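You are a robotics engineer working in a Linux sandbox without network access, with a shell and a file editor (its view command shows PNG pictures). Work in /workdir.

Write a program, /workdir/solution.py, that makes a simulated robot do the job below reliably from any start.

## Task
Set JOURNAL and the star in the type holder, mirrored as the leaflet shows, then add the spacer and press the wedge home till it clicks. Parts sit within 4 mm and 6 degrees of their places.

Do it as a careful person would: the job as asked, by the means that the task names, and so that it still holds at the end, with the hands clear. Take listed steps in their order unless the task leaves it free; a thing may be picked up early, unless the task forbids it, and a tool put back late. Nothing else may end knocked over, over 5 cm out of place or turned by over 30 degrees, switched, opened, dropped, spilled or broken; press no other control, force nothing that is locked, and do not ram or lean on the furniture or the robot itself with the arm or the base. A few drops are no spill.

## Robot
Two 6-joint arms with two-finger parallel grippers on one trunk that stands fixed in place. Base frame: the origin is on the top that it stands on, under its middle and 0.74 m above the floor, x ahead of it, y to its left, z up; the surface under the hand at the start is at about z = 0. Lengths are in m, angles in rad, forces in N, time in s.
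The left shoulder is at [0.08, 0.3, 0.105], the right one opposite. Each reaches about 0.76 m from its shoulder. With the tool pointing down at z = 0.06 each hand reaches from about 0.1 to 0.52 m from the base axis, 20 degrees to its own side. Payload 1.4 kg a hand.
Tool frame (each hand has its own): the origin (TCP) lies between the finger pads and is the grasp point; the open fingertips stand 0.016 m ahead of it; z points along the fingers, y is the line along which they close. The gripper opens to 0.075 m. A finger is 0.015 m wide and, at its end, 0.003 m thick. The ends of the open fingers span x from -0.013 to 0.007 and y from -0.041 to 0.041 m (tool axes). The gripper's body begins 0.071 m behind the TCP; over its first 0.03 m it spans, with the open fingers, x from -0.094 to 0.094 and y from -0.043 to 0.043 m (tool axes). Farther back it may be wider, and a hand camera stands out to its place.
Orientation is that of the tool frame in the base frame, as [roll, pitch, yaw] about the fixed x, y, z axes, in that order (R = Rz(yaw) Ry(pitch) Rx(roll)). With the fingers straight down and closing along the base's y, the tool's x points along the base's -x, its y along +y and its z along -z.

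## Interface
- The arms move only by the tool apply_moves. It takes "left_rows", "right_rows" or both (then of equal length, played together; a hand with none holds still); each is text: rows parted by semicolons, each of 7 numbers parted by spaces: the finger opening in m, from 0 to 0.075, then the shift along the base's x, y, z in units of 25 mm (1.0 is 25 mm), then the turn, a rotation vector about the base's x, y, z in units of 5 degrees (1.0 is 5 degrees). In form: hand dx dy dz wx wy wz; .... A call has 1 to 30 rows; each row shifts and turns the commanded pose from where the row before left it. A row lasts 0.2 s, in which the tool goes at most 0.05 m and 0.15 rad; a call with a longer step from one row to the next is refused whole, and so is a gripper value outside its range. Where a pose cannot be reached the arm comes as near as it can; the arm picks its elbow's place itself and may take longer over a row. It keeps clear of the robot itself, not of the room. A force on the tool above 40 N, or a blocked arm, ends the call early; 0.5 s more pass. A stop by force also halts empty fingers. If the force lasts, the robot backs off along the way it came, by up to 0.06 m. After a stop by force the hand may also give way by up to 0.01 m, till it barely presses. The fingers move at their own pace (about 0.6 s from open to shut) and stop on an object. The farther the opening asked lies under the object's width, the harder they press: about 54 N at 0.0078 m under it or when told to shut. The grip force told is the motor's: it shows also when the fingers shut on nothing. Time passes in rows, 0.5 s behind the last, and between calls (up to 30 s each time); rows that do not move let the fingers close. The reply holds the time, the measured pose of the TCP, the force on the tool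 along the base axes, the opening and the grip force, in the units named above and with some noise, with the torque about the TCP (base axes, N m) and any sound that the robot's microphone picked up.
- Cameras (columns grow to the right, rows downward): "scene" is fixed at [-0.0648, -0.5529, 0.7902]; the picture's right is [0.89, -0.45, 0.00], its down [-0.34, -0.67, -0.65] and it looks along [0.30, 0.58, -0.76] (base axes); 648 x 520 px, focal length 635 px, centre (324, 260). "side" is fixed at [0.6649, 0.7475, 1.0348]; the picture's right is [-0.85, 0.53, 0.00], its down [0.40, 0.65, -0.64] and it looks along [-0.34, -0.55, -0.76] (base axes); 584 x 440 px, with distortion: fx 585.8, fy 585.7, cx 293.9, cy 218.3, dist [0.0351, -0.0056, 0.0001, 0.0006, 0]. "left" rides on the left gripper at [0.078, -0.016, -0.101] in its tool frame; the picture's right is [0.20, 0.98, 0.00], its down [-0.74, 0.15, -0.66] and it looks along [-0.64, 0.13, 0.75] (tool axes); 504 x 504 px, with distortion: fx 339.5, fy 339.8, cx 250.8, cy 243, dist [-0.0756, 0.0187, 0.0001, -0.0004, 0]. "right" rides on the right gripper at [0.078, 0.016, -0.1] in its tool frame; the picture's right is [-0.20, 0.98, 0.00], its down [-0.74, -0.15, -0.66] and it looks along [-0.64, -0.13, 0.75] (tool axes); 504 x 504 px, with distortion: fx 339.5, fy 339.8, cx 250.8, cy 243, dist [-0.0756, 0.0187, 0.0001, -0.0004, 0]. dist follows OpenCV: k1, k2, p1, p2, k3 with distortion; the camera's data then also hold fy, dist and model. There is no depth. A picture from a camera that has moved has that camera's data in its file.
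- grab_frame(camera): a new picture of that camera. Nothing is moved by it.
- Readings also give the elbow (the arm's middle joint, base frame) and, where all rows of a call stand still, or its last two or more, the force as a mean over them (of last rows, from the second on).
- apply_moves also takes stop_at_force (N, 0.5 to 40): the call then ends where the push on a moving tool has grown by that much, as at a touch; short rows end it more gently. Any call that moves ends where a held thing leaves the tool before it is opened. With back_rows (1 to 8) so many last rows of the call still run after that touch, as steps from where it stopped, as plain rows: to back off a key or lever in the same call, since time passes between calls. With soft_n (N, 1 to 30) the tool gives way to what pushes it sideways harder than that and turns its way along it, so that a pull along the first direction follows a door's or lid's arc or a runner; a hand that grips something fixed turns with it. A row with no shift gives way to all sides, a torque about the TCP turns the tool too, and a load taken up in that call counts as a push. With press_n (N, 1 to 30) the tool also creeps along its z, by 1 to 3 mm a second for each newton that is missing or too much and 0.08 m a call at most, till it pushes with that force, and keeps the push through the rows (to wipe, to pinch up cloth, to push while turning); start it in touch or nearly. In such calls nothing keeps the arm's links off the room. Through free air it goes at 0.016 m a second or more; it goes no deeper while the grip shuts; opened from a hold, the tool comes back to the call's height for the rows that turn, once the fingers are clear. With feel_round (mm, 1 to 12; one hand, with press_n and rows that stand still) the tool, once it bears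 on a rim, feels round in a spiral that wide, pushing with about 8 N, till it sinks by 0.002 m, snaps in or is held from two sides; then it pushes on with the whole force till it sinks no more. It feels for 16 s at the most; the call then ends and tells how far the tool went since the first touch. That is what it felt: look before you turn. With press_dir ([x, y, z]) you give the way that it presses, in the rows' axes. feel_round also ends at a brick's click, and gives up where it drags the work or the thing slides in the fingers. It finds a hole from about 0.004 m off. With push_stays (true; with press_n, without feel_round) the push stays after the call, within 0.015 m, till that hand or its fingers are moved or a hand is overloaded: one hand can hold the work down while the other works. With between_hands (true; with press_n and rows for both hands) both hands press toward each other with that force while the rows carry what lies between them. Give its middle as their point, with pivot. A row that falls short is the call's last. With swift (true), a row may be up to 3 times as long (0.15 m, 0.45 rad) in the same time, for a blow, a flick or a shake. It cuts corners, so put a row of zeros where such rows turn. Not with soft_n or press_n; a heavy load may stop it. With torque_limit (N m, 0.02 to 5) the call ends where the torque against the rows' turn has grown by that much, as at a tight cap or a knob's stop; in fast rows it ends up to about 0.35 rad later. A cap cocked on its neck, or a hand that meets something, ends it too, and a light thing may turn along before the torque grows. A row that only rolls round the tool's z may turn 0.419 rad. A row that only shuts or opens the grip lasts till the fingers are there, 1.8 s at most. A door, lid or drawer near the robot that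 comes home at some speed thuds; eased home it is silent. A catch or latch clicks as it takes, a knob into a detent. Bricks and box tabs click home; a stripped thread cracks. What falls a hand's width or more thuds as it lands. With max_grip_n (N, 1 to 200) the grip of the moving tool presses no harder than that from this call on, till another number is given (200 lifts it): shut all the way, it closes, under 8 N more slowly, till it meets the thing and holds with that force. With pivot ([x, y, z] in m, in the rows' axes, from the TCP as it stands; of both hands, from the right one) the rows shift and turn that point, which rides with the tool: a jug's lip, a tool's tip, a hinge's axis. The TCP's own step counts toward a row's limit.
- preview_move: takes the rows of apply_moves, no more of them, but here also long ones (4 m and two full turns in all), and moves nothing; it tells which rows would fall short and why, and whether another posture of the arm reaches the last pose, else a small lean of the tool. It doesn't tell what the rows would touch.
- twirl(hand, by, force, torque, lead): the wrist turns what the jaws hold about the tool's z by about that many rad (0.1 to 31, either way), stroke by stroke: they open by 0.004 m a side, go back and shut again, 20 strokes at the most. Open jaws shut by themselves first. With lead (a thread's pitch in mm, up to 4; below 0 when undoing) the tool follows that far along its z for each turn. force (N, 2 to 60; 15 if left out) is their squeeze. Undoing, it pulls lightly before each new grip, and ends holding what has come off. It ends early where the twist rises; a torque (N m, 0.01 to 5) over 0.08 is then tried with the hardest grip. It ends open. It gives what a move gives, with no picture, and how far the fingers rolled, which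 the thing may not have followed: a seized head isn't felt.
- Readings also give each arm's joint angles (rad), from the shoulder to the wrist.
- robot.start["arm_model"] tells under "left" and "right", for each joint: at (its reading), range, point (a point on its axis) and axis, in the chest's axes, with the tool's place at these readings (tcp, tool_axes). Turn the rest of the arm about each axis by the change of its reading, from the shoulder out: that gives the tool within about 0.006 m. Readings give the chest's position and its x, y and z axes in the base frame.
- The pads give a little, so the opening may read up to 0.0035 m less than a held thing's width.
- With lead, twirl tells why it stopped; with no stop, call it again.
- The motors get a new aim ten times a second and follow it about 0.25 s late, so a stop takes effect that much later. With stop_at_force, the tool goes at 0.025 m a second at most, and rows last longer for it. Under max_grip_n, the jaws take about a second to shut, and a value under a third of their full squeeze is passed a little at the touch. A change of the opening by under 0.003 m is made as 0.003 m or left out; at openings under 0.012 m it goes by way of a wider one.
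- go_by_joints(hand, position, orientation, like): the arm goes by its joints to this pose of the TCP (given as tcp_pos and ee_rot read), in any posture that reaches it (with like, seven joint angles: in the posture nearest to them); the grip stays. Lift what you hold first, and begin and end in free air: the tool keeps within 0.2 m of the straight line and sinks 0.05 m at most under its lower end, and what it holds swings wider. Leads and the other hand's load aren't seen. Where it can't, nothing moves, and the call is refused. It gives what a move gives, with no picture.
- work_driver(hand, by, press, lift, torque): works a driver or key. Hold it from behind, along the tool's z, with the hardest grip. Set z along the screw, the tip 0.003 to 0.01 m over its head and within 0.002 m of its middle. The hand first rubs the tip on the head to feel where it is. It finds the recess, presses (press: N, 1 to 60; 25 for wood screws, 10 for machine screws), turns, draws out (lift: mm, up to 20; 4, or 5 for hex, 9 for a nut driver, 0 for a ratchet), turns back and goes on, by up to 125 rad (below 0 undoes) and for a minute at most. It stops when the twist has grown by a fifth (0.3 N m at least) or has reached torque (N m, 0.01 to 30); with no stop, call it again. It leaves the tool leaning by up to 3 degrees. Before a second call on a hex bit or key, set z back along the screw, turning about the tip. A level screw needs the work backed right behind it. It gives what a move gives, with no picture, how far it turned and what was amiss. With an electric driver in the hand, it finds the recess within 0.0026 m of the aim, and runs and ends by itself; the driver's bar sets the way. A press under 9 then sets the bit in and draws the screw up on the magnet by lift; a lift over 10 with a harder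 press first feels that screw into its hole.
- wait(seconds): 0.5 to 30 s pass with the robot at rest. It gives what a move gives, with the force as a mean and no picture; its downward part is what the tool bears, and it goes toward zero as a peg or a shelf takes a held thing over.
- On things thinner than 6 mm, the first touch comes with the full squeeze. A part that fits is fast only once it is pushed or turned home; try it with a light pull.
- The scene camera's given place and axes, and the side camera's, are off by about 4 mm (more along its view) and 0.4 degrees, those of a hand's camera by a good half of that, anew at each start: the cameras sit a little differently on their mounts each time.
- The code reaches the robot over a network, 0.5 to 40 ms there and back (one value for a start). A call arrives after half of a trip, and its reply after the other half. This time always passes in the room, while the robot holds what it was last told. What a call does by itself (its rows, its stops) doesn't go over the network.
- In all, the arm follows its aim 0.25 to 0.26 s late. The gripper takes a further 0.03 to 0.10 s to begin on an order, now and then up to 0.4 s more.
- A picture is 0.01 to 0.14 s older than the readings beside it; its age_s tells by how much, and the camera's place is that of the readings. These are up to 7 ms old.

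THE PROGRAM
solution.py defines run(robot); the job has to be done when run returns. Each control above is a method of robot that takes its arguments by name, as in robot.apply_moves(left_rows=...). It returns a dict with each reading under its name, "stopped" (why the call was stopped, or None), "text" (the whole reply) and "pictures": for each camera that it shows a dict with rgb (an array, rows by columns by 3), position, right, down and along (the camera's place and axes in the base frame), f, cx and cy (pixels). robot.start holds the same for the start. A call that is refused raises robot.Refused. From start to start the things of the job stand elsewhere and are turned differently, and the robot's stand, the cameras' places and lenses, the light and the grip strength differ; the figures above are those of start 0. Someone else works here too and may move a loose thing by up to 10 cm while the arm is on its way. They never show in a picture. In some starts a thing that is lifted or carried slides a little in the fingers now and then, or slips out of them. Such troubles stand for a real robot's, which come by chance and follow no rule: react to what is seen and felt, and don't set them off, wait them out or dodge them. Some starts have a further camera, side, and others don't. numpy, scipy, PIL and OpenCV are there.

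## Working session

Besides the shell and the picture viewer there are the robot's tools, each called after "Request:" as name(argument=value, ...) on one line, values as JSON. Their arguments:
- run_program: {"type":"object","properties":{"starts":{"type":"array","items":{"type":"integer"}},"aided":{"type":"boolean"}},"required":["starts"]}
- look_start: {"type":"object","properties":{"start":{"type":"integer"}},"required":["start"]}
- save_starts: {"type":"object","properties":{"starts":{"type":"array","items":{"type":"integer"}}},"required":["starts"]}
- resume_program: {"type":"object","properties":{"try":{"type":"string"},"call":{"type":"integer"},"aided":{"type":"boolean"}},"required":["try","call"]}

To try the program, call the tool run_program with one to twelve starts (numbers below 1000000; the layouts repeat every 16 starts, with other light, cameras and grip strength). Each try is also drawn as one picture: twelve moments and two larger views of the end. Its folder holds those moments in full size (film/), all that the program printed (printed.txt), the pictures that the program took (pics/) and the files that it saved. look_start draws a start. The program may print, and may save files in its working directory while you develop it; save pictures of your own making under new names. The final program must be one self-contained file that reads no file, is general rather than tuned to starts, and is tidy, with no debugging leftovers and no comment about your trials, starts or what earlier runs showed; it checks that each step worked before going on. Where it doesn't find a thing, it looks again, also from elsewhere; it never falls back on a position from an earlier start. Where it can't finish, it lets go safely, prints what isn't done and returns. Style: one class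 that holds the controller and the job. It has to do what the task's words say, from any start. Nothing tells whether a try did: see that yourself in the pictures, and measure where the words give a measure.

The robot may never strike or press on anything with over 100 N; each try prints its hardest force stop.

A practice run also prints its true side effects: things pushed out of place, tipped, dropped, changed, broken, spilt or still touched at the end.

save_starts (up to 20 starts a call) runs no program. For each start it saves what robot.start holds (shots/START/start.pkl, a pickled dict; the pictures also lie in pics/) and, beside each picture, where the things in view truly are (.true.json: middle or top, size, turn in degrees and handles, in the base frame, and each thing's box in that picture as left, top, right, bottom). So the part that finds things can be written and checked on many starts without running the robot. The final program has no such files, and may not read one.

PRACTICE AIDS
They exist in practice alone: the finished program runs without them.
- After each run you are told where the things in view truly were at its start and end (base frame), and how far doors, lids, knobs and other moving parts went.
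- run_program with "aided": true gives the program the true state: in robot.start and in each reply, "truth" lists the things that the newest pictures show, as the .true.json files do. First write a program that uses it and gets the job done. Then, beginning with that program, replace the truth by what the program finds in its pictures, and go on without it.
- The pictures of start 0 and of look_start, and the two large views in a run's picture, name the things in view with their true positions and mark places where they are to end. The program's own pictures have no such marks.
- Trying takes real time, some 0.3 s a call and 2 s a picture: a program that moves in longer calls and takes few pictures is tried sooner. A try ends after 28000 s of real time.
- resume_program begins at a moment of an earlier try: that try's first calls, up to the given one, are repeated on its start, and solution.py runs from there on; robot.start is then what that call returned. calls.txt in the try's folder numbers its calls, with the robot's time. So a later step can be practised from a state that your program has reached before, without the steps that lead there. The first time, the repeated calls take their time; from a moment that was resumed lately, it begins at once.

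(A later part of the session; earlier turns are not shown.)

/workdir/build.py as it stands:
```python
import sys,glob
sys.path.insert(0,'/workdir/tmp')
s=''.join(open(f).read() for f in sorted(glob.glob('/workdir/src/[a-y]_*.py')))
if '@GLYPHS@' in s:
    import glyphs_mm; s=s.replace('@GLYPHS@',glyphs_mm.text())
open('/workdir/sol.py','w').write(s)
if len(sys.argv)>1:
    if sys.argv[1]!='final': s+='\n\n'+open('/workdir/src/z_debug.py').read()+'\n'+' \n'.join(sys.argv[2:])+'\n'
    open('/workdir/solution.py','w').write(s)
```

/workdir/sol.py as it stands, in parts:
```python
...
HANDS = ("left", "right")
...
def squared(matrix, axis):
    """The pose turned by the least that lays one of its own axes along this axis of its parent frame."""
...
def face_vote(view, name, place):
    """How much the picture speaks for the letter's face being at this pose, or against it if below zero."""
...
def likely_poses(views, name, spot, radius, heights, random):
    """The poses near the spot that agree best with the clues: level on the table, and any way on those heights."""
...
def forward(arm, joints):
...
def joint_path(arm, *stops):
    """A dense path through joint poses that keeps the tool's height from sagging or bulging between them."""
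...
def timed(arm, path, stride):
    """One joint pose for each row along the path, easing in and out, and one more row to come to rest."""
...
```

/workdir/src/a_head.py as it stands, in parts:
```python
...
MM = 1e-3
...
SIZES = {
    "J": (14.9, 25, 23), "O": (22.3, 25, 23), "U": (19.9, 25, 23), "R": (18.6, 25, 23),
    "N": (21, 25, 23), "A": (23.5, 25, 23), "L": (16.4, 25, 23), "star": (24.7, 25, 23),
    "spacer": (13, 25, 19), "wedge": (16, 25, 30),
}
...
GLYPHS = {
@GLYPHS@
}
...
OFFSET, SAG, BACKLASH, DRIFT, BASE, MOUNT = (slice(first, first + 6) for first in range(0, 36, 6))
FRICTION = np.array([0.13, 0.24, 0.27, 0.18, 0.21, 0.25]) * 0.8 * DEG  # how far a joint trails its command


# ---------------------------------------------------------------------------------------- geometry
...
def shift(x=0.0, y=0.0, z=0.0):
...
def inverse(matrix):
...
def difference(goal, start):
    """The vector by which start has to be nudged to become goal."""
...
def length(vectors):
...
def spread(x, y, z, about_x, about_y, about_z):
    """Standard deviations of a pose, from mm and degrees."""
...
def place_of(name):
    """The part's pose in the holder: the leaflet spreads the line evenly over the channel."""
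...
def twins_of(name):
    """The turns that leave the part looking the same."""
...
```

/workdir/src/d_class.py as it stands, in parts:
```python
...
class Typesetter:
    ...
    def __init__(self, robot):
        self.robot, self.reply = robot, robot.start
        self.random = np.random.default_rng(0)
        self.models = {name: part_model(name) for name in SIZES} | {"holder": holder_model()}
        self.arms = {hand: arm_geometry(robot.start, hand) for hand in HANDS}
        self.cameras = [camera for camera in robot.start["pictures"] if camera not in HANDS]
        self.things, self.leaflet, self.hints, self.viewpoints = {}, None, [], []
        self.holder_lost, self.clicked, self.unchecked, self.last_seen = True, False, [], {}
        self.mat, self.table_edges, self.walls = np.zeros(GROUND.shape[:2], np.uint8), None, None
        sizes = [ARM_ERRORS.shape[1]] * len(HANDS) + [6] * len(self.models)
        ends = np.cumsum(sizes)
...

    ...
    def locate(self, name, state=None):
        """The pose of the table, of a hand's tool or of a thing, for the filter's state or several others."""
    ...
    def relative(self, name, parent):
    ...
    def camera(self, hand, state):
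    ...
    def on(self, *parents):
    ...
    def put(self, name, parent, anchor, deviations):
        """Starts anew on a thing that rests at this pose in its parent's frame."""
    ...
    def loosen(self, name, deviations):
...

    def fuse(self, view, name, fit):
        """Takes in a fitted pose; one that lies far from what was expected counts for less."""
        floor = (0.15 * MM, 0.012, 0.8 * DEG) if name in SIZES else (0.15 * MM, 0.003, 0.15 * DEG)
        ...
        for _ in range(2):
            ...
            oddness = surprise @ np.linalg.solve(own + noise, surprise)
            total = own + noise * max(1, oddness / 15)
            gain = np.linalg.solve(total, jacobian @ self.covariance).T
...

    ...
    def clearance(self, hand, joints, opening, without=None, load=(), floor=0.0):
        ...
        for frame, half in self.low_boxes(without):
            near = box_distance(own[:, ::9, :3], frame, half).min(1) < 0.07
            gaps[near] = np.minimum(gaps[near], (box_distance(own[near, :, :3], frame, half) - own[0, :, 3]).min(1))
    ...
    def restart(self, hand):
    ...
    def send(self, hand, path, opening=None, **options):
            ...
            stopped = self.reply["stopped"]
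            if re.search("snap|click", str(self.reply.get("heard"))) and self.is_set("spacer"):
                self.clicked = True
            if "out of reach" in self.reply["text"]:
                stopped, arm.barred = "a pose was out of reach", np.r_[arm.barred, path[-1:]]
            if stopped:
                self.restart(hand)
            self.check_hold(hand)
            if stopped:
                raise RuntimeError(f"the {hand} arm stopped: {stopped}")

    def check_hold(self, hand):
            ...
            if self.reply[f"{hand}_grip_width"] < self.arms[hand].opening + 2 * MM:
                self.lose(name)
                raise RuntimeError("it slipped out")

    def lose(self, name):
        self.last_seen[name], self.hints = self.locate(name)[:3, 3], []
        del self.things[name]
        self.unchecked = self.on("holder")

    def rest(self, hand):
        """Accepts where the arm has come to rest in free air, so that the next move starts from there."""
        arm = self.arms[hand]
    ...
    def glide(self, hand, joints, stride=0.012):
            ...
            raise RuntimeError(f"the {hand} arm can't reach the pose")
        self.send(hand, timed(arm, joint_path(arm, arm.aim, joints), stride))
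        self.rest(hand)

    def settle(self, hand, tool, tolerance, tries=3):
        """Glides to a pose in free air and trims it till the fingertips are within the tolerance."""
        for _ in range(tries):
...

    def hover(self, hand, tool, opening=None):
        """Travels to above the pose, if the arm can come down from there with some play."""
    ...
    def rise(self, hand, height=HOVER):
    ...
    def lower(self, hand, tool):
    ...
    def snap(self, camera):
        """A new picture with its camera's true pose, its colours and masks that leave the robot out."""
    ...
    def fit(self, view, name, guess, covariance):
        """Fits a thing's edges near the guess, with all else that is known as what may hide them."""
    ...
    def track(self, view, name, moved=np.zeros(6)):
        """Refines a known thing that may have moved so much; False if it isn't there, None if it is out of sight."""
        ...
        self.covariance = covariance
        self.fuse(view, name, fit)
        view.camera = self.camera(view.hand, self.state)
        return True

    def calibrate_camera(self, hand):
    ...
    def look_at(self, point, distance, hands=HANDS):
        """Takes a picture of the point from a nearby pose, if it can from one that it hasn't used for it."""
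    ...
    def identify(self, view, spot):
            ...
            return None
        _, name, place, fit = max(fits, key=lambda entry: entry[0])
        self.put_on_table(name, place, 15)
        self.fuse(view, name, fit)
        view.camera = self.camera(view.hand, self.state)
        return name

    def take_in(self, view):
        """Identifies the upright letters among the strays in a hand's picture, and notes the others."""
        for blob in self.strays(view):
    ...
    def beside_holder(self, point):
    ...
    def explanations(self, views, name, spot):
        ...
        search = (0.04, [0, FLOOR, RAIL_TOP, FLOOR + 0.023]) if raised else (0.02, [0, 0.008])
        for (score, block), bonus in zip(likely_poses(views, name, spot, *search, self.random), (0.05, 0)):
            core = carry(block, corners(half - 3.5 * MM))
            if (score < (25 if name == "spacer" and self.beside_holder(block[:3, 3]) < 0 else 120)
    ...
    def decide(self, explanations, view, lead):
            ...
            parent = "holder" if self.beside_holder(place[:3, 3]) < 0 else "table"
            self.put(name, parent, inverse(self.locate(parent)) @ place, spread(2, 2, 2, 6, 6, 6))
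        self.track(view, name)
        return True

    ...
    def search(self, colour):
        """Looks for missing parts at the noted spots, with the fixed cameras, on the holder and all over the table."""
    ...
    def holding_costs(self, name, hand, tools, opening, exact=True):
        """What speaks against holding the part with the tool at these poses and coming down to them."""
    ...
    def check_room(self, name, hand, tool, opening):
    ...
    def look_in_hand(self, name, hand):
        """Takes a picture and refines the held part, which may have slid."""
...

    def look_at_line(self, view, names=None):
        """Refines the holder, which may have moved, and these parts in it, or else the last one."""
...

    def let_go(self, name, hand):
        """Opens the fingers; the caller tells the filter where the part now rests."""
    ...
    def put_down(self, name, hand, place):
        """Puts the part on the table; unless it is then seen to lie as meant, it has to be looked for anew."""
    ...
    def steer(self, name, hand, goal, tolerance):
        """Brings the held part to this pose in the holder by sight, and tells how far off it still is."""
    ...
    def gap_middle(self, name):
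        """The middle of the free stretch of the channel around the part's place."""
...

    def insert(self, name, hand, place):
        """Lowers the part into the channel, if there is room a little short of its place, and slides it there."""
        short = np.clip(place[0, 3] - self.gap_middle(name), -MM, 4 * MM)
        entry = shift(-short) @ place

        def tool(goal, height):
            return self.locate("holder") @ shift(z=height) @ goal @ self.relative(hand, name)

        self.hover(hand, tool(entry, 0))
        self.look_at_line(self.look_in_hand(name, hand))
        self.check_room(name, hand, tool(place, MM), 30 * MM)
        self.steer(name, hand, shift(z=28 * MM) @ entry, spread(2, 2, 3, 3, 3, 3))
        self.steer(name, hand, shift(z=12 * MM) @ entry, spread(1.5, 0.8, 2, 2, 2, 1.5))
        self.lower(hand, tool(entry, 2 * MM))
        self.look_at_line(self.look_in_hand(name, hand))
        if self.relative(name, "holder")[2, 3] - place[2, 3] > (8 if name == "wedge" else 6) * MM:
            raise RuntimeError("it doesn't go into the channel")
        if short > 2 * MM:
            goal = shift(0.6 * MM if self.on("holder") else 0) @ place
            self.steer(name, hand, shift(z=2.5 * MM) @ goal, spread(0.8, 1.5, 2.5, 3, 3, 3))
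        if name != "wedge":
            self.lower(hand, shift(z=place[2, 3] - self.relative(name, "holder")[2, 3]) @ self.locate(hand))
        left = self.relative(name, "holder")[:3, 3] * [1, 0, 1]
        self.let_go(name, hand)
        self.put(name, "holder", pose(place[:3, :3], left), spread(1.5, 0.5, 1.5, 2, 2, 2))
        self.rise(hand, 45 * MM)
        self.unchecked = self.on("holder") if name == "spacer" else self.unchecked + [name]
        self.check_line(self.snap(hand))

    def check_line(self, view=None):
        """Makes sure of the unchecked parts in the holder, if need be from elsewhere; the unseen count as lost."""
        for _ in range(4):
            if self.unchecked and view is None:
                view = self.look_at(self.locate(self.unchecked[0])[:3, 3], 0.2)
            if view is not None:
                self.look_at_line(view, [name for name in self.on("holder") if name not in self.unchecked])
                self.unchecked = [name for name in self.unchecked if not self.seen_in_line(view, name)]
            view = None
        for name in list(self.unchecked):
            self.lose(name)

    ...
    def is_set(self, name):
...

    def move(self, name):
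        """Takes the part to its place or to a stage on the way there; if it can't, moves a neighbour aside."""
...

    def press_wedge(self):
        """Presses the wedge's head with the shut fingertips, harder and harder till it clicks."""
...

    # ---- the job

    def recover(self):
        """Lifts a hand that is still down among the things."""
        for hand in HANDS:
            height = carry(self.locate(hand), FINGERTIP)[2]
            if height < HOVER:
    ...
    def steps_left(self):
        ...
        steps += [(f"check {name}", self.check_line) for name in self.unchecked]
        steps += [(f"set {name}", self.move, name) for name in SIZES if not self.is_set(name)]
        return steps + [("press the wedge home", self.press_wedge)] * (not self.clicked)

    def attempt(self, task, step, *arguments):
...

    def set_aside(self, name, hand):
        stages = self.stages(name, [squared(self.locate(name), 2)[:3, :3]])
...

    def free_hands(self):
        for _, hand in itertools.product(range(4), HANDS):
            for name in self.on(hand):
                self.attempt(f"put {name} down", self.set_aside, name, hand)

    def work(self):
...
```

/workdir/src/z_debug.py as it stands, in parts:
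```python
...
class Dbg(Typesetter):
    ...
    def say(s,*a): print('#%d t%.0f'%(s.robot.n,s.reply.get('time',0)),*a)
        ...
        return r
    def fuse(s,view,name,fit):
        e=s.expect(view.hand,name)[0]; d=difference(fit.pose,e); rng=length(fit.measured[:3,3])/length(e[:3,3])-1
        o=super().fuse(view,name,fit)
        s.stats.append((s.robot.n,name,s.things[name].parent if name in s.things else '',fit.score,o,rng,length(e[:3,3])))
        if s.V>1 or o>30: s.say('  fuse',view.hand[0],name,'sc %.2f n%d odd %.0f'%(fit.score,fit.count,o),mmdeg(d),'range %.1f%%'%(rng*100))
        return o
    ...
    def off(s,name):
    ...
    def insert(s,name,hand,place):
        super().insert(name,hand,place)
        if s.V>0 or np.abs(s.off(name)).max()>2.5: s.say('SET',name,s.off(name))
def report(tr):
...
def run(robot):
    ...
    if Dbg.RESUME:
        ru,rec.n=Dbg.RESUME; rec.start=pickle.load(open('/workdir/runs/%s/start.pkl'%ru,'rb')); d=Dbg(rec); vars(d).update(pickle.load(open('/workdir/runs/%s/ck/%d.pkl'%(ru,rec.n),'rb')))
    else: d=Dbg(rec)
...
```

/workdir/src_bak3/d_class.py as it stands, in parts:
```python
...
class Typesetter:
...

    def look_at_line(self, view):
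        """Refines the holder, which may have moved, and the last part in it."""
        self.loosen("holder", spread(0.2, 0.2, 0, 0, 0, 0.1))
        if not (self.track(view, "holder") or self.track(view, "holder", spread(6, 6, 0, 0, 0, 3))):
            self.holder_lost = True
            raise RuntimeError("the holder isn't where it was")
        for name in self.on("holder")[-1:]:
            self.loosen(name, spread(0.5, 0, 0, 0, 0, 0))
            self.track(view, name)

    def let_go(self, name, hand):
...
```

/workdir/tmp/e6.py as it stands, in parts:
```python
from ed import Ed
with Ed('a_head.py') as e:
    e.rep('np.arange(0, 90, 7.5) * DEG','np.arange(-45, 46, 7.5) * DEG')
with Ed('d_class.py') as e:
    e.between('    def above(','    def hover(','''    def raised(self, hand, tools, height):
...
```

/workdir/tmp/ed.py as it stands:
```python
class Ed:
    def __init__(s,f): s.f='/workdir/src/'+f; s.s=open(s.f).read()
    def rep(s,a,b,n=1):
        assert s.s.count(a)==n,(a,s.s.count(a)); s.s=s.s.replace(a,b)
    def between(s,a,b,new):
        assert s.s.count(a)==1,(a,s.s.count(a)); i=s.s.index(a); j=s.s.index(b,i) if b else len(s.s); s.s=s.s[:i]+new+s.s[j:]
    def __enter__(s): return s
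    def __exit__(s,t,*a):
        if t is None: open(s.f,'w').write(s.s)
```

Request:
resume_program(try="020_start3", call=652, aided=true)

```text
start 3: the program ran to its end; ended at 533 s after 33 calls; force stops 0; side effects: none; picture: runs/021_start3/film.png
truly, at the start (base frame, m): type holder middle [0.37, -0.317, 0.012], turned 157.0 degrees; brass letter middle [0.174, -0.287, 0.012], turned 119.0 degrees; brass letter middle [0.23, -0.654, 0.012], turned 85.0 degrees; brass letter middle [0.105, 0.135, 0.012], turned -111.0 degrees; brass letter middle [0.302, -0.589, 0.012], turned -75.0 degrees; brass letter middle [0.181, -0.11, 0.012], turned -129.0 degrees; brass letter middle [0.463, -0.135, 0.012], turned -178.0 degrees; brass letter middle [0.326, -0.127, 0.012], turned -117.0 degrees; brass star middle [0.324, 0.14, 0.012], turned -111.0 degrees; silver spacer middle [0.41, -0.669, 0.01], turned 63.0 degrees; red wedge middle [0.155, -0.651, 0.008], turned 75.0 degrees; leaflet middle [0.632, -0.411, 0.133], turned -91.0 degrees
truly, at the end (base frame, m): type holder middle [0.37, -0.317, 0.012], turned 157.0 degrees; brass letter middle [0.311, -0.228, 0.026], turned 157.0 degrees; brass letter middle [0.328, -0.236, 0.026], turned 157.0 degrees; brass letter middle [0.348, -0.244, 0.026], turned 157.0 degrees; brass letter middle [0.366, -0.251, 0.026], turned 157.0 degrees; brass letter middle [0.384, -0.26, 0.026], turned 157.0 degrees; brass letter middle [0.404, -0.269, 0.026], turned 157.0 degrees; brass letter middle [0.423, -0.276, 0.026], turned 157.0 degrees; brass star middle [0.442, -0.284, 0.026], turned 157.0 degrees; silver spacer middle [0.459, -0.292, 0.024], turned 157.0 degrees; red wedge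 middle [0.474, -0.298, 0.03], turned 157.0 degrees
touch F_h [0.4 0.3 2.5] d [ 0.2   0.3   0.47 -0.36  0.3   0.05] tau [-0.01 -0.88 -0.47  0.12 -0.14 -0.04] tilt true 1 est True [ 0.5 -0.2  0.5 -0.9] 
[0, 0, -8] F_h [0.7 0.9 7. ] d [ 0.38  1.39  0.39 -0.59  0.64  0.09] tau [-0.23 -2.66 -1.67  0.02 -0.34 -0.04] tilt true 1 est True [ 0.7 -0.3  0.5 -1.1] 
[0, 0, -16] F_h [ 0.1  1.5 10. ] d [ 0.4   1.86  1.42 -1.69  0.66  0.16] tau [-0.59 -3.79 -2.56 -0.11 -0.38  0.03] tilt true 4 est True [ 0.  -0.4  0.6 -3.4] 
[5, 0, -16] F_h [1.9 1.7 6.6] d [ 0.58  2.19  0.45 -1.73  0.68  0.36] tau [-0.4  -2.38 -1.1   0.42 -0.17 -0.07] tilt true 6 est True [-0.4 -0.5  0.8 -5.7] 
[0, 5, -16] F_h [-0.1  2.5  7.8] d [ 1.07  2.06  0.5  -0.36  0.69  0.35] tau [-1.01 -2.99 -2.05 -0.15 -0.1   0.04] tilt true 7 est True [-0.4 -0.6  1.4 -6.4] 
[-5, 0, -16] F_h [-0.4  2.5  8.4] d [ 0.21  1.97  0.55  0.04  0.7  -0.37] tau [-1.06 -3.23 -2.33 -0.26 -0.1   0.07] tilt true 1 est True [ 0.9 -0.5  1.1 -2.1] 
[0, -5, -16] F_h [2.  1.6 6.7] d [-0.03  2.21  0.28 -0.57  0.88 -0.07] tau [-0.38 -2.47 -1.18  0.35 -0.25 -0.07] tilt true 5 est True [-0.3 -0.4  0.6 -4.1] 
[0, 0, -4] F_h [0.8 0.7 0.9] d [ 0.43  0.87 -0.67  0.47  0.73  0.07] tau [-0.16 -0.31  0.02  0.19  0.   -0.03] tilt true 1 est True [ 0.5 -0.4  0.4 -0.7] 
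K [28.05 74.31 73.12  4.28  2.87  4.08]
The line is set and the wedge has clicked home.
TRUTH J [-1, 0, 0] y0 t0 | O [0, 1, 0] y0 t0 | U [0, 0, 0] y0 t0 | R [0, 0, 0] y0 t0 | N [0, 1, 0] y0 t0 | A [1, 2, 0] y0 t0 | L [1, 1, 0] y0 t0 | star [1, 0, 0] y0 t0 | spacer [2, 1, 1] y0 t0 | wedge [1, 1, 1] y0 t0
calls 685 real 31 sim 533
```

```bash
cd /workdir && grep -B12 "SET spacer" runs/020_start5/v.txt | cut -c1-130 | tail -12; cd tmp && cat > e7.py <<'E'
from ed import Ed
with Ed('a_head.py') as e:
    e.rep('''# how far a joint trails its command
''','''# how far a joint trails its command
STIFFNESS = np.array([80, 80, 80, 10, 10, 10])  # N m for each rad that a joint is off its command
''')
with Ed('d_class.py') as e:
    e.rep('own[:, ::9, :3], frame, half).min(1) < 0.07','own[:, ::-4, :3], frame, half).min(1) < 0.07')
    e.rep('''        self.holder_lost, self.clicked, self.unchecked, self.last_seen = True, False, [], {}
''','''        self.holder_lost, self.clicked, self.seated, self.unchecked, self.last_seen = True, False, set(), [], {}
''')
    e.rep('''    def fuse(self, view, name, fit):
        """Takes in a fitted pose; one that lies far from what was expected counts for less."""''',
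'''    def fuse(self, view, name, fit, limit=np.inf):
        """Takes in a fitted pose; the odder it is, the less it counts, and beyond the limit not at all."""''')
    e.rep('''            total = own + noise * max''','''            if oddness > limit:
                self.state = before
                return oddness
            total = own + noise * max''')
    e.rep('''            if re.search("snap|click", str(self.reply.get("heard"))) and self.is_set("spacer"):
                self.clicked = True
            if "out of reach" in self.reply["text"]:
                stopped, arm.barred = "a pose was out of reach", np.r_[arm.barred, path[-1:]]
            if stopped:
                self.restart(hand)
            self.check_hold(hand)
            if stopped:
''','''            if re.search("snap|click", str(self.reply.get("heard"))) and "spacer" in self.seated:
                self.clicked = True
            if stopped or "out of reach" in self.reply["text"]:
                stopped = stopped or "a pose was out of reach"
                self.restart(hand)
            self.check_hold(hand)
            if stopped:
                arm.barred = np.r_[arm.barred, path[-1:]]
''')
    e.rep('''        self.send(hand, timed(arm, joint_path(arm, arm.aim, joints), stride))
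''','''        self.send(hand, timed(arm, joint_path(arm, arm.aim, joints), stride))
        if self.reply[f"{hand}_force"][2] > 13:
            arm.barred = np.r_[arm.barred, [joints]]
            raise RuntimeError(f"the {hand} hand came down on something")
''')
    e.rep('''        del self.things[name]
        self.unchecked = self.on("holder")
''','''        del self.things[name]
        self.seated.discard(name)
        near = self.beside_holder(self.last_seen[name]) < 0.1
        self.unchecked = [other for other in self.on("holder") if near or other in self.unchecked]
''')
    e.rep('''        _, name, place, fit = max(fits, key=lambda entry: entry[0])
''','''        _, name, place, fit = max(fits, key=lambda entry: entry[0])
        if name in self.on("table"):
            # If it hasn't moved, this tells how the arms' readings differ.
            known, twins = self.things[name], twins_of(name)
            known.anchor = known.anchor @ twins[length(difference(place, known.anchor @ twins)[:, 3:]).argmin()]
            self.fuse(view, name, fit, 16)
            place = self.camera(view.hand, self.state) @ fit.pose
''')
    e.rep('''        self.fuse(view, name, fit)
        view.camera = self.camera(view.hand, self.state)
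        return name
''','''        self.fuse(view, name, fit)
        view.camera = self.camera(view.hand, self.state)
        return name
''')
    e.rep('''        for (score, block), bonus in zip(likely_poses(views, name, spot, *search, self.random), (0.05, 0)):
''','''        blocks, home = likely_poses(views, name, spot, *search, self.random), self.locate("holder") @ place_of(name)
        blocks += [(np.inf, home)] * int(length(home[:2, 3] - spot[:2]) < 0.04)
        for (score, block), bonus in zip(blocks, (0.05, 0, 0.05)):
''')
    e.rep('''                    self.lose(name)
                    self.take_in(view)
                    raise''','''                    known = self.things[name]
                    self.take_in(view)
                    if self.things[name] is known:
                        self.lose(name)
                    raise''')
    e.between('    def look_at_line(','    def let_go','''    def look_at_line(self, view):
        """Refines the holder, which may have moved, and the last part in it."""
        self.loosen("holder", spread(0.2, 0.2, 0, 0, 0, 0.1))
        if self.track(view, "holder") is False and not self.track(view, "holder", spread(6, 6, 0, 0, 0, 3)):
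            self.holder_lost = True
            raise RuntimeError("the holder isn't where it was")
        for name in self.on("holder")[-1:]:
            self.track(view, name, spread(0.5, 0, 0, 0, 0, 0))

''')
    e.between('    def insert(','    def move(','''    def insert(self, name, hand, place):
        """Lowers the part into the channel, if there is room a little short of its place, and slides it there."""
        short = np.clip(place[0, 3] - self.gap_middle(name), -MM, 4 * MM)
        entry = shift(-short) @ place

        def tool(goal, height):
            return self.locate("holder") @ shift(z=height) @ goal @ self.relative(hand, name)

        self.hover(hand, tool(entry, 0))
        self.look_at_line(self.look_in_hand(name, hand))
        self.check_room(name, hand, tool(place, MM), 30 * MM)
        self.steer(name, hand, shift(z=28 * MM) @ entry, spread(2, 2, 3, 3, 3, 3))
        if name == "wedge":
            entry = shift(max(-short, 0.3 * MM)) @ place
        self.steer(name, hand, shift(z=12 * MM) @ entry, spread(1 if short < 2 * MM else 1.5, 0.8, 2, 2, 2, 1.5))
        self.lower(hand, tool(entry, 2 * MM))
        self.look_at_line(self.look_in_hand(name, hand))
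        if self.relative(name, "holder")[2, 3] - place[2, 3] > (8.5 if name == "wedge" else 6) * MM:
            raise RuntimeError("it doesn't go into the channel")
        if short > 2 * MM and name != "wedge":
            goal = shift(list(SIZES).index(name) * 0.12 * MM + 0.3 * MM) @ place
            self.steer(name, hand, shift(z=2.5 * MM) @ goal, spread(0.8, 1.5, 2.5, 3, 3, 3))
        self.lower(hand, shift(z=place[2, 3] - self.relative(name, "holder")[2, 3]) @ self.locate(hand))
        if name == "wedge":
            self.press(hand)
        left = shift(self.relative(name, "holder")[0, 3] - place[0, 3]) @ place
        self.let_go(name, hand)
        self.put(name, "holder", left, spread(1.5, 0.5, 1.5, 2, 2, 2))
        self.unchecked = self.on("holder") if name == "spacer" else self.unchecked + [name]
        self.rise(hand, 45 * MM)
        self.check_line(self.snap(hand))

    def press(self, hand):
        """Pushes the held wedge straight down, harder and harder till it clicks."""
        arm, start = self.arms[hand], self.arms[hand].aim
        foot = self.relative("wedge", hand) @ shift(z=-self.models["wedge"].half[2])
        heights = (forward(arm, start + 1e-6 * np.eye(7, 6, -1)) @ foot)[:, 2, 3]
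        per_newton = (heights[0] - heights[1:]) / 1e-6 / STIFFNESS
        for force in range(6, 35, 4):
            self.send(hand, [start + force * per_newton] * 3)
            if self.clicked:
                break
        self.send(hand, timed(arm, np.array([arm.aim, start]), 0.012))
        if not self.clicked:
            raise RuntimeError("it didn't click")

    def check_line(self, view=None):
        """Makes sure of the unchecked parts in the holder, if need be from elsewhere."""
        misses = collections.Counter()
        for _ in range(4):
            if self.unchecked and view is None:
                view = self.look_at(self.locate(self.unchecked[0])[:3, 3], 0.2)
            if view is not None:
                self.look_at_line(view)
                for name in list(self.unchecked):
                    seen = self.seen_in_line(view, name)
                    misses[name] += seen is False
                    if seen:
                        self.unchecked.remove(name)
            view = None
        unseen, self.unchecked = self.unchecked, []
        for name in unseen:
            if misses[name] > 1 or name not in self.seated:
                self.lose(name)

    def seen_in_line(self, view, name):
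        """Whether the part is seen in the holder, or None if it is out of sight; notes if it sits in its place."""
        if name == "wedge" and self.clicked:
            return True
        seen = self.track(view, name, spread(1, 0.2, 0.2, 0.5, 0.5, 1))
        if seen is False:
            seen = self.track(view, name, spread(4, 2, 3, 6, 6, 6))
        if not seen:
            return seen
        errors = difference(self.relative(name, "holder"), place_of(name) @ twins_of(name))
        if not np.all(np.abs(errors) < spread(3.6, 2, 3.5, 5, 5, 5), 1).any() or name == "wedge":
            self.seated.discard(name)
            return True
        if name in GLYPHS and face_vote(view, name, self.locate(name)) < 0.05:
            return False
        self.seated.add(name)
        self.put(name, "holder", shift(errors[0, 0]) @ place_of(name), spread(0.6, 0.3, 0.1, 0.3, 0.3, 0.7))
        return True

''')
    e.between('    def press_wedge','    # ---- the job','')
    e.rep('''        steps += [(f"set {name}", self.move, name) for name in SIZES if not self.is_set(name)]
        return steps + [("press the wedge home", self.press_wedge)] * (not self.clicked)
''','''        done = self.seated | ({"wedge"} if self.clicked else set())
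        return steps + [(f"set {name}", self.move, name) for name in SIZES if name not in done]
''')
    e.rep('''            self.put(name, parent, inverse(self.locate(parent)) @ place, spread(2, 2, 2, 6, 6, 6))
''','''            self.put(name, parent, inverse(self.locate(parent)) @ place, spread(2, 2, 2, 6, 6, 6))
            self.unchecked += [name] * (parent == "holder")
''')
with Ed('z_debug.py') as e:
    e.between('    def press_wedge','    def say','''    def press(s,hand):
        s.pressing=True
        try: super().press(hand)
        finally: s.pressing=False; s.say('PRESSED',s.clicked)
    pressing=False
    def send(s,hand,*a,**k):
        super().send(hand,*a,**k)
        if s.pressing: s.say('   push',(s.locate('holder')[:3,:3].T@s.reply[hand+'_force']).round(1),s.off('wedge'),(s.robot.truth.get('wedge') or {}).get('tilt'),(s.robot.truth.get('wedge') or {}).get('centre'))
''')
    e.rep('def fuse(s,view,name,fit):','def fuse(s,view,name,fit,*a):'); e.rep('super().fuse(view,name,fit)','super().fuse(view,name,fit,*a)')
    e.rep('if s.V>1 or o>30:','if s.V>1 or o>30 or a:')
    e.rep("        if s.V>0 or np.abs(s.off(name))","        if name not in s.things: return\n        if s.V>0 or np.abs(s.off(name))")
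    e.rep("%(ru,rec.n),'rb')))","%(ru,rec.n),'rb'))); d.seated=d.seated or {n for n in d.on('holder') if n!='wedge'}")
E
python3 e7.py && cd .. && grep -n "is_set\|options" src/d_class.py; python3 build.py dbg "Dbg.V=1" "Dbg.RESUME=('020_start3',622)"
```

```text
#611 t503   held spacer [-5.6 -0.8 53.1  0.3 -0.9  0. ] F [-2.6, -2.1, -1.0]
#613 t504   in hand spacer [-1.  -0.1 -0.3  0.1 -3.6 -0.1] w 0.0244 45.1
#613 t504   held spacer [-4.7  1.  28.1  0.3 -0.   0.4] F [-0.1, 0.8, 0.5]
#616 t507   in hand spacer [-1.1 -0.1 -0.2  0.1 -4.  -0.1] w 0.0244 45.3
#616 t507   held spacer [-4.  -1.1 10.4 -0.3 -0.1  0. ] F [0.8, -0.1, 0.3]
#618 t508   in hand spacer [-1.2 -0.1 -0.2  0.1 -4.1 -0.1] w 0.0244 45.8
#618 t508   held spacer [-4.1 -0.1 12.9 -0.  -0.1  0. ] F [-1.0, -0.7, -0.3]
#620 t510   in hand spacer [-1.2 -0.1 -0.1  0.1 -4.3 -0.1] w 0.0244 45.4
#620 t510   held spacer [-4.1 -0.1  3.1  0.1  0.1 -0.1] F [-1.2, -0.5, 0.4]
#622 t511   in hand spacer [-1.2 -0.1 -0.5  0.1 -4.7 -0.1] w 0.0244 46.2
#622 t511   held spacer [ 0.3 -0.5  2.4  0.1 -0.2 -0.1] F [-1.1, -1.1, -0.3]
#626 t515 SET spacer [-1.9  0.3  1.  -1.1 -2.9  0.9]
185:    def send(self, hand, path, opening=None, **options):
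195:            self.reply = self.robot.apply_moves(**{f"{hand}_rows": ";".join(rows)}, **options)
```

Request:
resume_program(try="020_start3", call=622, aided=true)

```text
start 3: the program ran to its end; ended at 515 s after 38 calls; force stops 0; side effects: none; picture: runs/022_start3/film.png
truly, at the start (base frame, m): type holder middle [0.37, -0.317, 0.012], turned 157.0 degrees; brass letter middle [0.174, -0.287, 0.012], turned 119.0 degrees; brass letter middle [0.23, -0.654, 0.012], turned 85.0 degrees; brass letter middle [0.105, 0.135, 0.012], turned -111.0 degrees; brass letter middle [0.302, -0.589, 0.012], turned -75.0 degrees; brass letter middle [0.181, -0.11, 0.012], turned -129.0 degrees; brass letter middle [0.463, -0.135, 0.012], turned -178.0 degrees; brass letter middle [0.326, -0.127, 0.012], turned -117.0 degrees; brass star middle [0.324, 0.14, 0.012], turned -111.0 degrees; silver spacer middle [0.41, -0.669, 0.01], turned 63.0 degrees; red wedge middle [0.155, -0.651, 0.008], turned 75.0 degrees; leaflet middle [0.632, -0.411, 0.133], turned -91.0 degrees
truly, at the end (base frame, m): type holder middle [0.37, -0.317, 0.012], turned 157.0 degrees; brass letter middle [0.311, -0.228, 0.026], turned 157.0 degrees; brass letter middle [0.328, -0.236, 0.026], turned 157.0 degrees; brass letter middle [0.348, -0.244, 0.026], turned 157.0 degrees; brass letter middle [0.366, -0.251, 0.026], turned 157.0 degrees; brass letter middle [0.384, -0.26, 0.026], turned 157.0 degrees; brass letter middle [0.404, -0.269, 0.026], turned 157.0 degrees; brass letter middle [0.423, -0.276, 0.026], turned 157.0 degrees; brass star middle [0.442, -0.284, 0.026], turned 157.0 degrees; silver spacer middle [0.459, -0.292, 0.024], turned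 157.0 degrees; red wedge middle [0.474, -0.298, 0.029], turned 157.0 degrees
The line is set and the wedge has clicked home.
TRUTH J [-1, 0, 0] y0 t0 | O [0, 1, 0] y0 t0 | U [0, 0, 0] y0 t0 | R [0, 0, 0] y0 t0 | N [0, 1, 0] y0 t0 | A [1, 2, 0] y0 t0 | L [1, 1, 0] y0 t0 | star [1, 0, 0] y0 t0 | spacer [2, 1, 1] y0 t0 | wedge [1, 1, 0] y0 t0
calls 660 real 32 sim 515
```

```bash
cd /workdir && cut -c1-150 runs/022_start3/v.txt | head -40
```

```text
#626 t480 plan wedge right holder lean 7 -> 7  tip [-4.1  0.  -0.5] camside 1.0  1.8s 4
#639 t494   held wedge [ 1.7  0.8 51.6 -0.1 -0.1 -0.8] F [-1.4, 0.5, -1.0]
#641 t496   held wedge [ 1.5  0.7 27.7  0.1 -0.5  0. ] F [0.1, -0.1, 0.4]
#643 t497   held wedge [ 0.3  0.5 11.7  0.1 -0.2  0.1] F [1.3, -0.4, 0.2]
#645 t499   held wedge [ 0.7  0.1  3.1  0.3 -0.2  0.3] F [-0.1, -0.5, 0.0]
#647 t501    push [-2.4 -0.5  9.3] [ 0.5  0.3 -1.   0.4  0.1  0.3] 0 [0.474, -0.298, 0.03]
#648 t502    push [-1.3 -0.5 12.1] [ 0.5  0.4 -1.5  0.5  0.1  0.1] 0 [0.474, -0.298, 0.03]
#649 t503    push [-0.5  0.6 14.9] [ 0.8  0.5 -2.3  0.4  0.3  0.1] 1 [0.474, -0.298, 0.03]
#650 t504    push [-0.1 -0.3 20.2] [ 0.7  0.7 -2.8  0.6  0.3 -0.1] 1 [0.474, -0.298, 0.03]
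   #651 apply_moves None ['heard: snap']
#651 t506    push [-0.6  0.6 22.5] [ 0.4  0.5 -4.2  0.6  0.2  0.1] 0 [0.474, -0.298, 0.029]
#652 t508    push [ 0.3 -0.1 -2.8] [-0.1  0.  -1.   0.4  0.3  0.2] 0 [0.474, -0.298, 0.029]
#652 t508 PRESSED True
#655 t510 SET wedge [ 0.5  0.  -0.   0.6 -0.6  0.4]
#655 t510 -- end set wedge from 622
#657 t512 -- end draw the left hand back from 655
#659 t515 -- end draw the right hand back from 657
The line is set and the wedge has clicked home.
TRUTH J [-1, 0, 0] y0 t0 | O [0, 1, 0] y0 t0 | U [0, 0, 0] y0 t0 | R [0, 0, 0] y0 t0 | N [0, 1, 0] y0 t0 | A [1, 2, 0] y0 t0 | L [1, 1, 0] y0 t0 | sta
calls 660 real 32 sim 515
```

```bash
cd /workdir && python3 tmp/tr.py 020_start5 620 630 spacer star; cd tmp && cat > e8.py <<'E'
from ed import Ed
with Ed('d_class.py') as e:
    e.rep('''        """Lifts a hand that is still down among the things."""
        for hand in HANDS:
''','''        """Lifts a hand that is still down among the things, without the wedge if that has clicked."""
        for hand in HANDS:
            if self.clicked and self.on(hand):
                self.let_go("wedge", hand)
''')
    e.rep('''        for _, hand in itertools.product(range(4), HANDS):
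            for name in self.on(hand):
                self.attempt(f"put {name} down", self.set_aside, name, hand)
''','''        for _ in range(4):
            if self.on(*HANDS):
                self.attempt("put the part down", self.set_aside)
''')
    e.between('    def set_aside(','    def free_hands','''    def set_aside(self):
        for name in self.on(*HANDS):
            hand, stages = self.things[name].parent, self.stages(name, [squared(self.locate(name), 2)[:3, :3]])
            costs = self.holding_costs(name, hand, stages @ self.relative(hand, name), 0.04)
            self.put_down(name, hand, stages[costs.argmin()])

''')
    e.rep('opening=None, **options):','opening=None):'); e.rep('";".join(rows)}, **options)','";".join(rows)})')
E
python3 e8.py && cd .. && python3 build.py dbg "Dbg.V=1" && python3 -c "import solution"
```

```text
620 spacer [-4.8, 0.4, 4.5] y-179.0 t4 | star [-0.9, 0.2, 0.5] y0.0 t0 H [0.408, 0.044, 0.012] 8.0
621 spacer [-0.8, -0.1, 3.5] y-179.0 t4 | star [0.1, 0.0, 0.5] y0.0 t0 H [0.408, 0.044, 0.012] 8.0
623 spacer [-0.8, -0.1, 2.5] y-179.0 t4 | star [0.1, 0.0, 0.5] y0.0 t0 H [0.408, 0.044, 0.012] 8.0
624 spacer [-1.8, -0.0, 0.5] y-178.0 t0 | star [0.1, 0.0, 0.5] y0.0 t0 H [0.408, 0.044, 0.012] 8.0
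```

Request:
run_program(starts=[6,8,9,10,11,12], aided=true)

```text
start 6: the program ran to its end; ended at 936 s after 778 calls; force stops 0; side effects: none; picture: runs/023_start6/film.png
truly, at the start (base frame, m): type holder middle [0.219, -0.1, 0.012], turned 178.0 degrees; brass letter middle [0.234, -0.449, 0.012], turned -149.0 degrees; brass letter middle [0.331, -0.347, 0.012], turned -20.0 degrees; brass letter middle [0.324, 0.04, 0.012], turned 93.0 degrees; brass letter middle [0.348, -0.42, 0.012], turned 44.0 degrees; brass letter middle [0.292, 0.172, 0.012], turned 72.0 degrees; brass letter middle [0.118, 0.129, 0.012], turned 63.0 degrees; brass letter middle [0.324, 0.234, 0.012], turned 89.0 degrees; brass star middle [0.195, 0.068, 0.012], turned 106.0 degrees; silver spacer middle [0.48, -0.434, 0.01], turned -39.0 degrees; red wedge middle [0.316, -0.25, 0.008], turned -37.0 degrees; leaflet middle [0.64, -0.097, 0.133], turned -80.0 degrees
truly, at the end (base frame, m): type holder middle [0.219, -0.1, 0.012], turned 178.0 degrees; brass letter middle [0.132, -0.038, 0.026], turned 178.0 degrees; brass letter middle [0.151, -0.039, 0.026], turned -1.0 degrees; brass letter middle [0.174, -0.04, 0.026], turned 178.0 degrees; brass letter middle [0.395, 0.188, 0.012], turned 93.0 degrees; brass letter middle [0.292, 0.172, 0.012], turned 72.0 degrees; brass letter middle [0.324, 0.234, 0.012], turned 89.0 degrees; brass star middle [0.195, 0.068, 0.012], turned 106.0 degrees; silver spacer middle [0.48, -0.434, 0.01], turned -39.0 degrees; red wedge middle [0.321, -0.246, 0.008], turned -37.0 degrees
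Trouble (set R): it slipped out
Trouble (set R): it isn't where it was
Trouble (set R): it isn't where it was
Trouble (set R): it isn't where it was
Trouble (set R): it isn't where it was
Trouble (set R): it isn't where it was
Trouble (set R): it isn't where it was
Trouble (set R): it isn't where it was
Trouble (set R): it isn't where it was
Trouble (set R): it isn't where it was
Not done: set R; set N; set A; set L; set star; set spacer; set wedge
TRUTH J [-1, 0, 0] y0 t0 | O [-1, 0, 0] y-179 t0 | U [-2, 1, 0] y0 t0 | R [-195, -235, -14] y-85 t180 | N [-73, -215, -14] y-106 t0 | A [122, -166, -14] y-115 t0 | L [-59, -278, -14] y-89 t0 | star [85, -108, -14] y-72 t0 | spacer [-198, 384, -14] y143 t0 | wedge [-18, 201, -21] y145 t90
calls 778 real 948 sim 936

start 8: the program ran to its end; ended at 655 s after 750 calls; force stops 0; side effects: none; picture: runs/023_start8/film.png
truly, at the start (base frame, m): type holder middle [0.217, 0.064, 0.012], turned -99.0 degrees; brass letter middle [0.164, -0.151, 0.012], turned 117.0 degrees; brass letter middle [0.347, -0.296, 0.012], turned 111.0 degrees; brass letter middle [0.209, 0.31, 0.012], turned 130.0 degrees; brass letter middle [0.397, -0.313, 0.012], turned 59.0 degrees; brass letter middle [0.212, 0.454, 0.012], turned -164.0 degrees; brass letter middle [0.327, 0.45, 0.012], turned 138.0 degrees; brass letter middle [0.139, 0.249, 0.012], turned 59.0 degrees; brass star middle [0.226, 0.222, 0.012], turned -92.0 degrees; silver spacer middle [0.256, -0.121, 0.01], turned -151.0 degrees; red wedge middle [0.378, -0.13, 0.008], turned -61.0 degrees; leaflet middle [0.613, 0.055, 0.133], turned -83.0 degrees
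truly, at the end (base frame, m): type holder middle [0.217, 0.064, 0.012], turned -99.0 degrees; brass letter middle [0.145, -0.016, 0.026], turned -99.0 degrees; brass letter middle [0.148, 0.003, 0.026], turned -99.0 degrees; brass letter middle [0.152, 0.024, 0.026], turned -99.0 degrees; brass letter middle [0.154, 0.043, 0.026], turned -99.0 degrees; brass letter middle [0.158, 0.063, 0.026], turned -99.0 degrees; brass letter middle [0.161, 0.085, 0.026], turned -99.0 degrees; brass letter middle [0.164, 0.105, 0.026], turned -99.0 degrees; brass star middle [0.167, 0.126, 0.026], turned -99.0 degrees; silver spacer middle [0.17, 0.144, 0.024], turned -99.0 degrees; red wedge middle [0.173, 0.16, 0.029], turned 81.0 degrees
Trouble (set U): it slipped out
The line is set and the wedge has clicked home.
TRUTH J [1, 0, 0] y0 t0 | O [0, 0, 0] y0 t0 | U [1, 1, 0] y0 t0 | R [1, 0, 0] y0 t0 | N [1, 1, 0] y0 t0 | A [2, 0, 0] y0 t0 | L [2, 0, 0] y0 t0 | star [1, 0, 0] y0 t0 | spacer [2, 0, 1] y0 t0 | wedge [1, 1, 0] y-180 t0
calls 750 real 704 sim 655

start 9: the program ran to its end; ended at 205 s after 839 calls; force stops 0; side effects: none; picture: runs/023_start9/film.png
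truly, at the start (base frame, m): type holder middle [0.282, 0.148, 0.012], turned -145.0 degrees; brass letter middle [-0.08, 0.038, 0.012], turned 60.0 degrees; brass letter middle [0.143, -0.192, 0.012], turned 100.0 degrees; brass letter middle [0.304, 0.505, 0.012], turned -67.0 degrees; brass letter middle [0.124, -0.028, 0.012], turned -120.0 degrees; brass letter middle [0.412, 0.521, 0.012], turned -147.0 degrees; brass letter middle [0.445, 0.34, 0.012], turned 13.0 degrees; brass letter middle [0.576, 0.297, 0.012], turned -35.0 degrees; brass star middle [0.488, 0.232, 0.012], turned 54.0 degrees; silver spacer middle [0.023, -0.15, 0.01], turned -70.0 degrees; red wedge middle [0.193, -0.091, 0.008], turned -137.0 degrees; leaflet middle [0.57, 0.043, 0.133], turned -128.0 degrees
truly, at the end (base frame, m): type holder middle [0.282, 0.148, 0.012], turned -145.0 degrees; brass letter middle [-0.08, 0.038, 0.012], turned 60.0 degrees; brass letter middle [0.143, -0.192, 0.012], turned 100.0 degrees; brass letter middle [0.304, 0.505, 0.012], turned -67.0 degrees; brass letter middle [0.124, -0.028, 0.012], turned -120.0 degrees; brass letter middle [0.412, 0.521, 0.012], turned -147.0 degrees; brass letter middle [0.445, 0.34, 0.012], turned 13.0 degrees; brass letter middle [0.576, 0.297, 0.012], turned -35.0 degrees; brass star middle [0.488, 0.232, 0.012], turned 54.0 degrees; silver spacer middle [0.023, -0.15, 0.01], turned -70.0 degrees; red wedge middle [0.193, -0.091, 0.008], turned -137.0 degrees
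Trouble (find wedge): the left arm finds no free way
Trouble (set J): the left arm finds no free way
Trouble (set J): the left arm finds no free way
Trouble (set J): the left arm finds no free way
Trouble (set J): the left arm finds no free way
Trouble (set J): the left arm finds no free way
Trouble (set J): the left arm finds no free way
Trouble (set J): the left arm finds no free way
Trouble (set J): the left arm finds no free way
Trouble (set J): the right arm finds no free way
Trouble (set J): the right arm finds no free way
Not done: set J; set O; set U; set R; set N; set A; set L; set star; set spacer; set wedge
TRUTH J [270, -59, -14] y-155 t0 | O [238, 258, -14] y-115 t0 | U [-272, -221, -14] y78 t0 | R [201, 113, -14] y25 t0 | N [-330, -172, -14] y-2 t0 | A [-230, -5, -14] y158 t0 | L [-292, 106, -14] y110 t0 | star [-162, 108, -14] y-161 t0 | spacer [457, 155, -14] y75 t0 | wedge [299, 204, -21] y8 t90
calls 839 real 390 sim 205

start 10: the program ran to its end; ended at 229 s after 190 calls; force stops 0; side effects: none; picture: runs/023_start10/film.png
truly, at the start (base frame, m): type holder middle [0.454, 0.157, 0.012], turned -151.0 degrees; brass letter middle [0.094, 0.072, 0.012], turned -155.0 degrees; brass letter middle [0.193, 0.017, 0.012], turned 152.0 degrees; brass letter middle [0.75, 0.347, 0.012], turned 54.0 degrees; brass letter middle [0.276, 0.218, 0.012], turned -82.0 degrees; brass letter middle [0.555, 0.312, 0.012], turned -162.0 degrees; brass letter middle [0.646, 0.231, 0.012], turned -94.0 degrees; brass letter middle [0.341, 0.424, 0.012], turned -115.0 degrees; brass star middle [0.454, 0.526, 0.012], turned -179.0 degrees; silver spacer middle [0.225, -0.102, 0.01], turned -137.0 degrees; red wedge middle [0.119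, 0.141, 0.008], turned 125.0 degrees; leaflet middle [0.565, -0.111, 0.133], turned -133.0 degrees
truly, at the end (base frame, m): type holder middle [0.454, 0.157, 0.012], turned -151.0 degrees; brass letter middle [0.347, 0.165, 0.026], turned -151.0 degrees; brass letter middle [0.364, 0.174, 0.026], turned -151.0 degrees; brass letter middle [0.75, 0.347, 0.012], turned 54.0 degrees; brass letter middle [0.276, 0.218, 0.012], turned -82.0 degrees; brass letter middle [0.555, 0.312, 0.012], turned -162.0 degrees; brass letter middle [0.646, 0.231, 0.012], turned -94.0 degrees; brass letter middle [0.341, 0.424, 0.012], turned -115.0 degrees; brass star middle [0.454, 0.526, 0.012], turned -179.0 degrees; silver spacer middle [0.225, -0.102, 0.01], turned -137.0 degrees; red wedge middle [0.119, 0.141, 0.008], turned 125.0 degrees
Trouble (set U): no grasp brings it to the holder
Trouble (set U): no grasp brings it to the holder
Trouble (set U): no grasp brings it to the holder
Trouble (set U): no grasp brings it to the holder
Trouble (set U): no grasp brings it to the holder
Trouble (set U): no grasp brings it to the holder
Trouble (set U): no grasp brings it to the holder
Trouble (set U): no grasp brings it to the holder
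Trouble (set U): no grasp brings it to the holder
Trouble (set U): no grasp brings it to the holder
Not done: set U; set R; set N; set A; set L; set star; set spacer; set wedge
TRUTH J [0, 0, 0] y0 t0 | O [0, 0, 0] y0 t0 | U [-400, 36, -14] y-155 t0 | R [97, -81, -14] y69 t0 | N [-173, -28, -14] y-11 t0 | A [-190, 87, -14] y57 t0 | L [3, -229, -14] y36 t0 | star [-124, -264, -14] y-28 t0 | spacer [400, 175, -14] y14 t0 | wedge [390, -89, -21] y-84 t90
calls 190 real 239 sim 229

start 11: the program ran to its end; ended at 878 s after 886 calls; force stops 0; side effects: none; picture: runs/023_start11/film.png
truly, at the start (base frame, m): type holder middle [0.37, -0.348, 0.012], turned -86.0 degrees; brass letter middle [0.448, -0.643, 0.012], turned 46.0 degrees; brass letter middle [0.062, -0.461, 0.012], turned -167.0 degrees; brass letter middle [0.347, -0.008, 0.012], turned 129.0 degrees; brass letter middle [0.091, -0.561, 0.012], turned -148.0 degrees; brass letter middle [0.372, 0.119, 0.012], turned -35.0 degrees; brass letter middle [0.425, -0.112, 0.012], turned 6.0 degrees; brass letter middle [0.15, -0.165, 0.012], turned -135.0 degrees; brass star middle [0.147, -0.106, 0.012], turned -92.0 degrees; silver spacer middle [0.234, -0.136, 0.01], turned 176.0 degrees; red wedge middle [0.254, -0.544, 0.008], turned -46.0 degrees; leaflet middle [0.641, -0.339, 0.133], turned -102.0 degrees
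truly, at the end (base frame, m): type holder middle [0.37, -0.348, 0.012], turned -86.0 degrees; brass letter middle [0.317, -0.44, 0.026], turned -86.0 degrees; brass letter middle [0.316, -0.422, 0.026], turned -86.0 degrees; brass letter middle [0.315, -0.401, 0.026], turned -86.0 degrees; brass letter middle [0.313, -0.381, 0.026], turned -85.0 degrees; brass letter middle [0.142, 0.026, 0.012], turned -60.0 degrees; brass letter middle [0.425, -0.112, 0.012], turned 6.0 degrees; brass letter middle [0.15, -0.165, 0.012], turned -135.0 degrees; brass star middle [0.147, -0.106, 0.012], turned -92.0 degrees; silver spacer middle [0.234, -0.136, 0.01], turned 176.0 degrees; red wedge middle [0.254, -0.544, 0.008], turned -46.0 degrees
Trouble (set J): it slipped out
Trouble (set O): it slipped out
Trouble (set U): it slipped out
Trouble (set N): the right arm can't reach the pose
Trouble (set N): the right arm can't reach the pose
Trouble (set N): the right arm can't reach the pose
Trouble (set N): the right arm can't reach the pose
Trouble (set N): the right arm can't reach the pose
Trouble (set N): the right arm can't reach the pose
Trouble (set N): the right arm can't reach the pose
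Trouble (set N): the right arm can't reach the pose
Trouble (set N): the right arm can't reach the pose
Trouble (set N): the right arm can't reach the pose
Not done: set N; set A; set L; set star; set spacer; set wedge
TRUTH J [-2, 0, 0] y0 t0 | O [-1, 0, 0] y0 t0 | U [0, 0, 0] y0 t0 | R [0, 0, 0] y1 t0 | N [-398, -142, -14] y26 t0 | A [-218, 130, -14] y92 t0 | L [-164, -148, -14] y-49 t0 | star [-202, -147, -14] y-6 t0 | spacer [-147, -62, -14] y-98 t0 | wedge [277, -70, -21] y40 t90
calls 886 real 928 sim 878

start 12: the program ran to its end; ended at 761 s after 868 calls; force stops 0; side effects: none; picture: runs/023_start12/film.png
truly, at the start (base frame, m): type holder middle [0.36, 0.073, 0.012], turned -102.0 degrees; brass letter middle [0.236, -0.448, 0.012], turned -159.0 degrees; brass letter middle [0.389, -0.325, 0.012], turned 145.0 degrees; brass letter middle [0.318, 0.272, 0.012], turned 146.0 degrees; brass letter middle [0.071, -0.145, 0.012], turned 161.0 degrees; brass letter middle [0.153, 0.339, 0.012], turned 109.0 degrees; brass letter middle [0.382, 0.25, 0.012], turned 11.0 degrees; brass letter middle [0.444, 0.278, 0.012], turned 143.0 degrees; brass star middle [0.068, 0.15, 0.012], turned 6.0 degrees; silver spacer middle [0.196, -0.03, 0.01], turned -104.0 degrees; red wedge middle [0.268, -0.263, 0.008], turned -10.0 degrees; leaflet middle [0.663, 0.076, 0.133], turned -101.0 degrees
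truly, at the end (base frame, m): type holder middle [0.36, 0.073, 0.012], turned -102.0 degrees; brass letter middle [0.284, -0.003, 0.026], turned -102.0 degrees; brass letter middle [0.288, 0.016, 0.026], turned -102.0 degrees; brass letter middle [0.296, 0.055, 0.026], turned -102.0 degrees; brass letter middle [0.301, 0.075, 0.026], turned 78.0 degrees; brass letter middle [0.305, 0.097, 0.026], turned -102.0 degrees; brass letter middle [0.309, 0.117, 0.026], turned -102.0 degrees; brass star middle [0.314, 0.137, 0.026], turned -102.0 degrees; silver spacer middle [0.317, 0.156, 0.024], turned -102.0 degrees; red wedge middle [0.321, 0.171, 0.029], turned 78.0 degrees
Trouble (set spacer): it isn't seen in the hand
Trouble (set spacer): it slipped out
Trouble (set spacer): it isn't where it was
The line is set and the wedge has clicked home.
TRUTH J [1, 0, 0] y0 t0 | O [0, 0, 0] y0 t0 | U [1, 1, 0] y0 t0 | R [2, 0, 0] y0 t0 | N [1, 1, 0] y-180 t0 | A [1, 0, 0] y0 t0 | L [1, 0, 0] y0 t0 | star [2, 1, 0] y0 t0 | spacer [2, 0, 1] y0 t180 | wedge [1, 0, 0] y-180 t0
calls 868 real 826 sim 761
```

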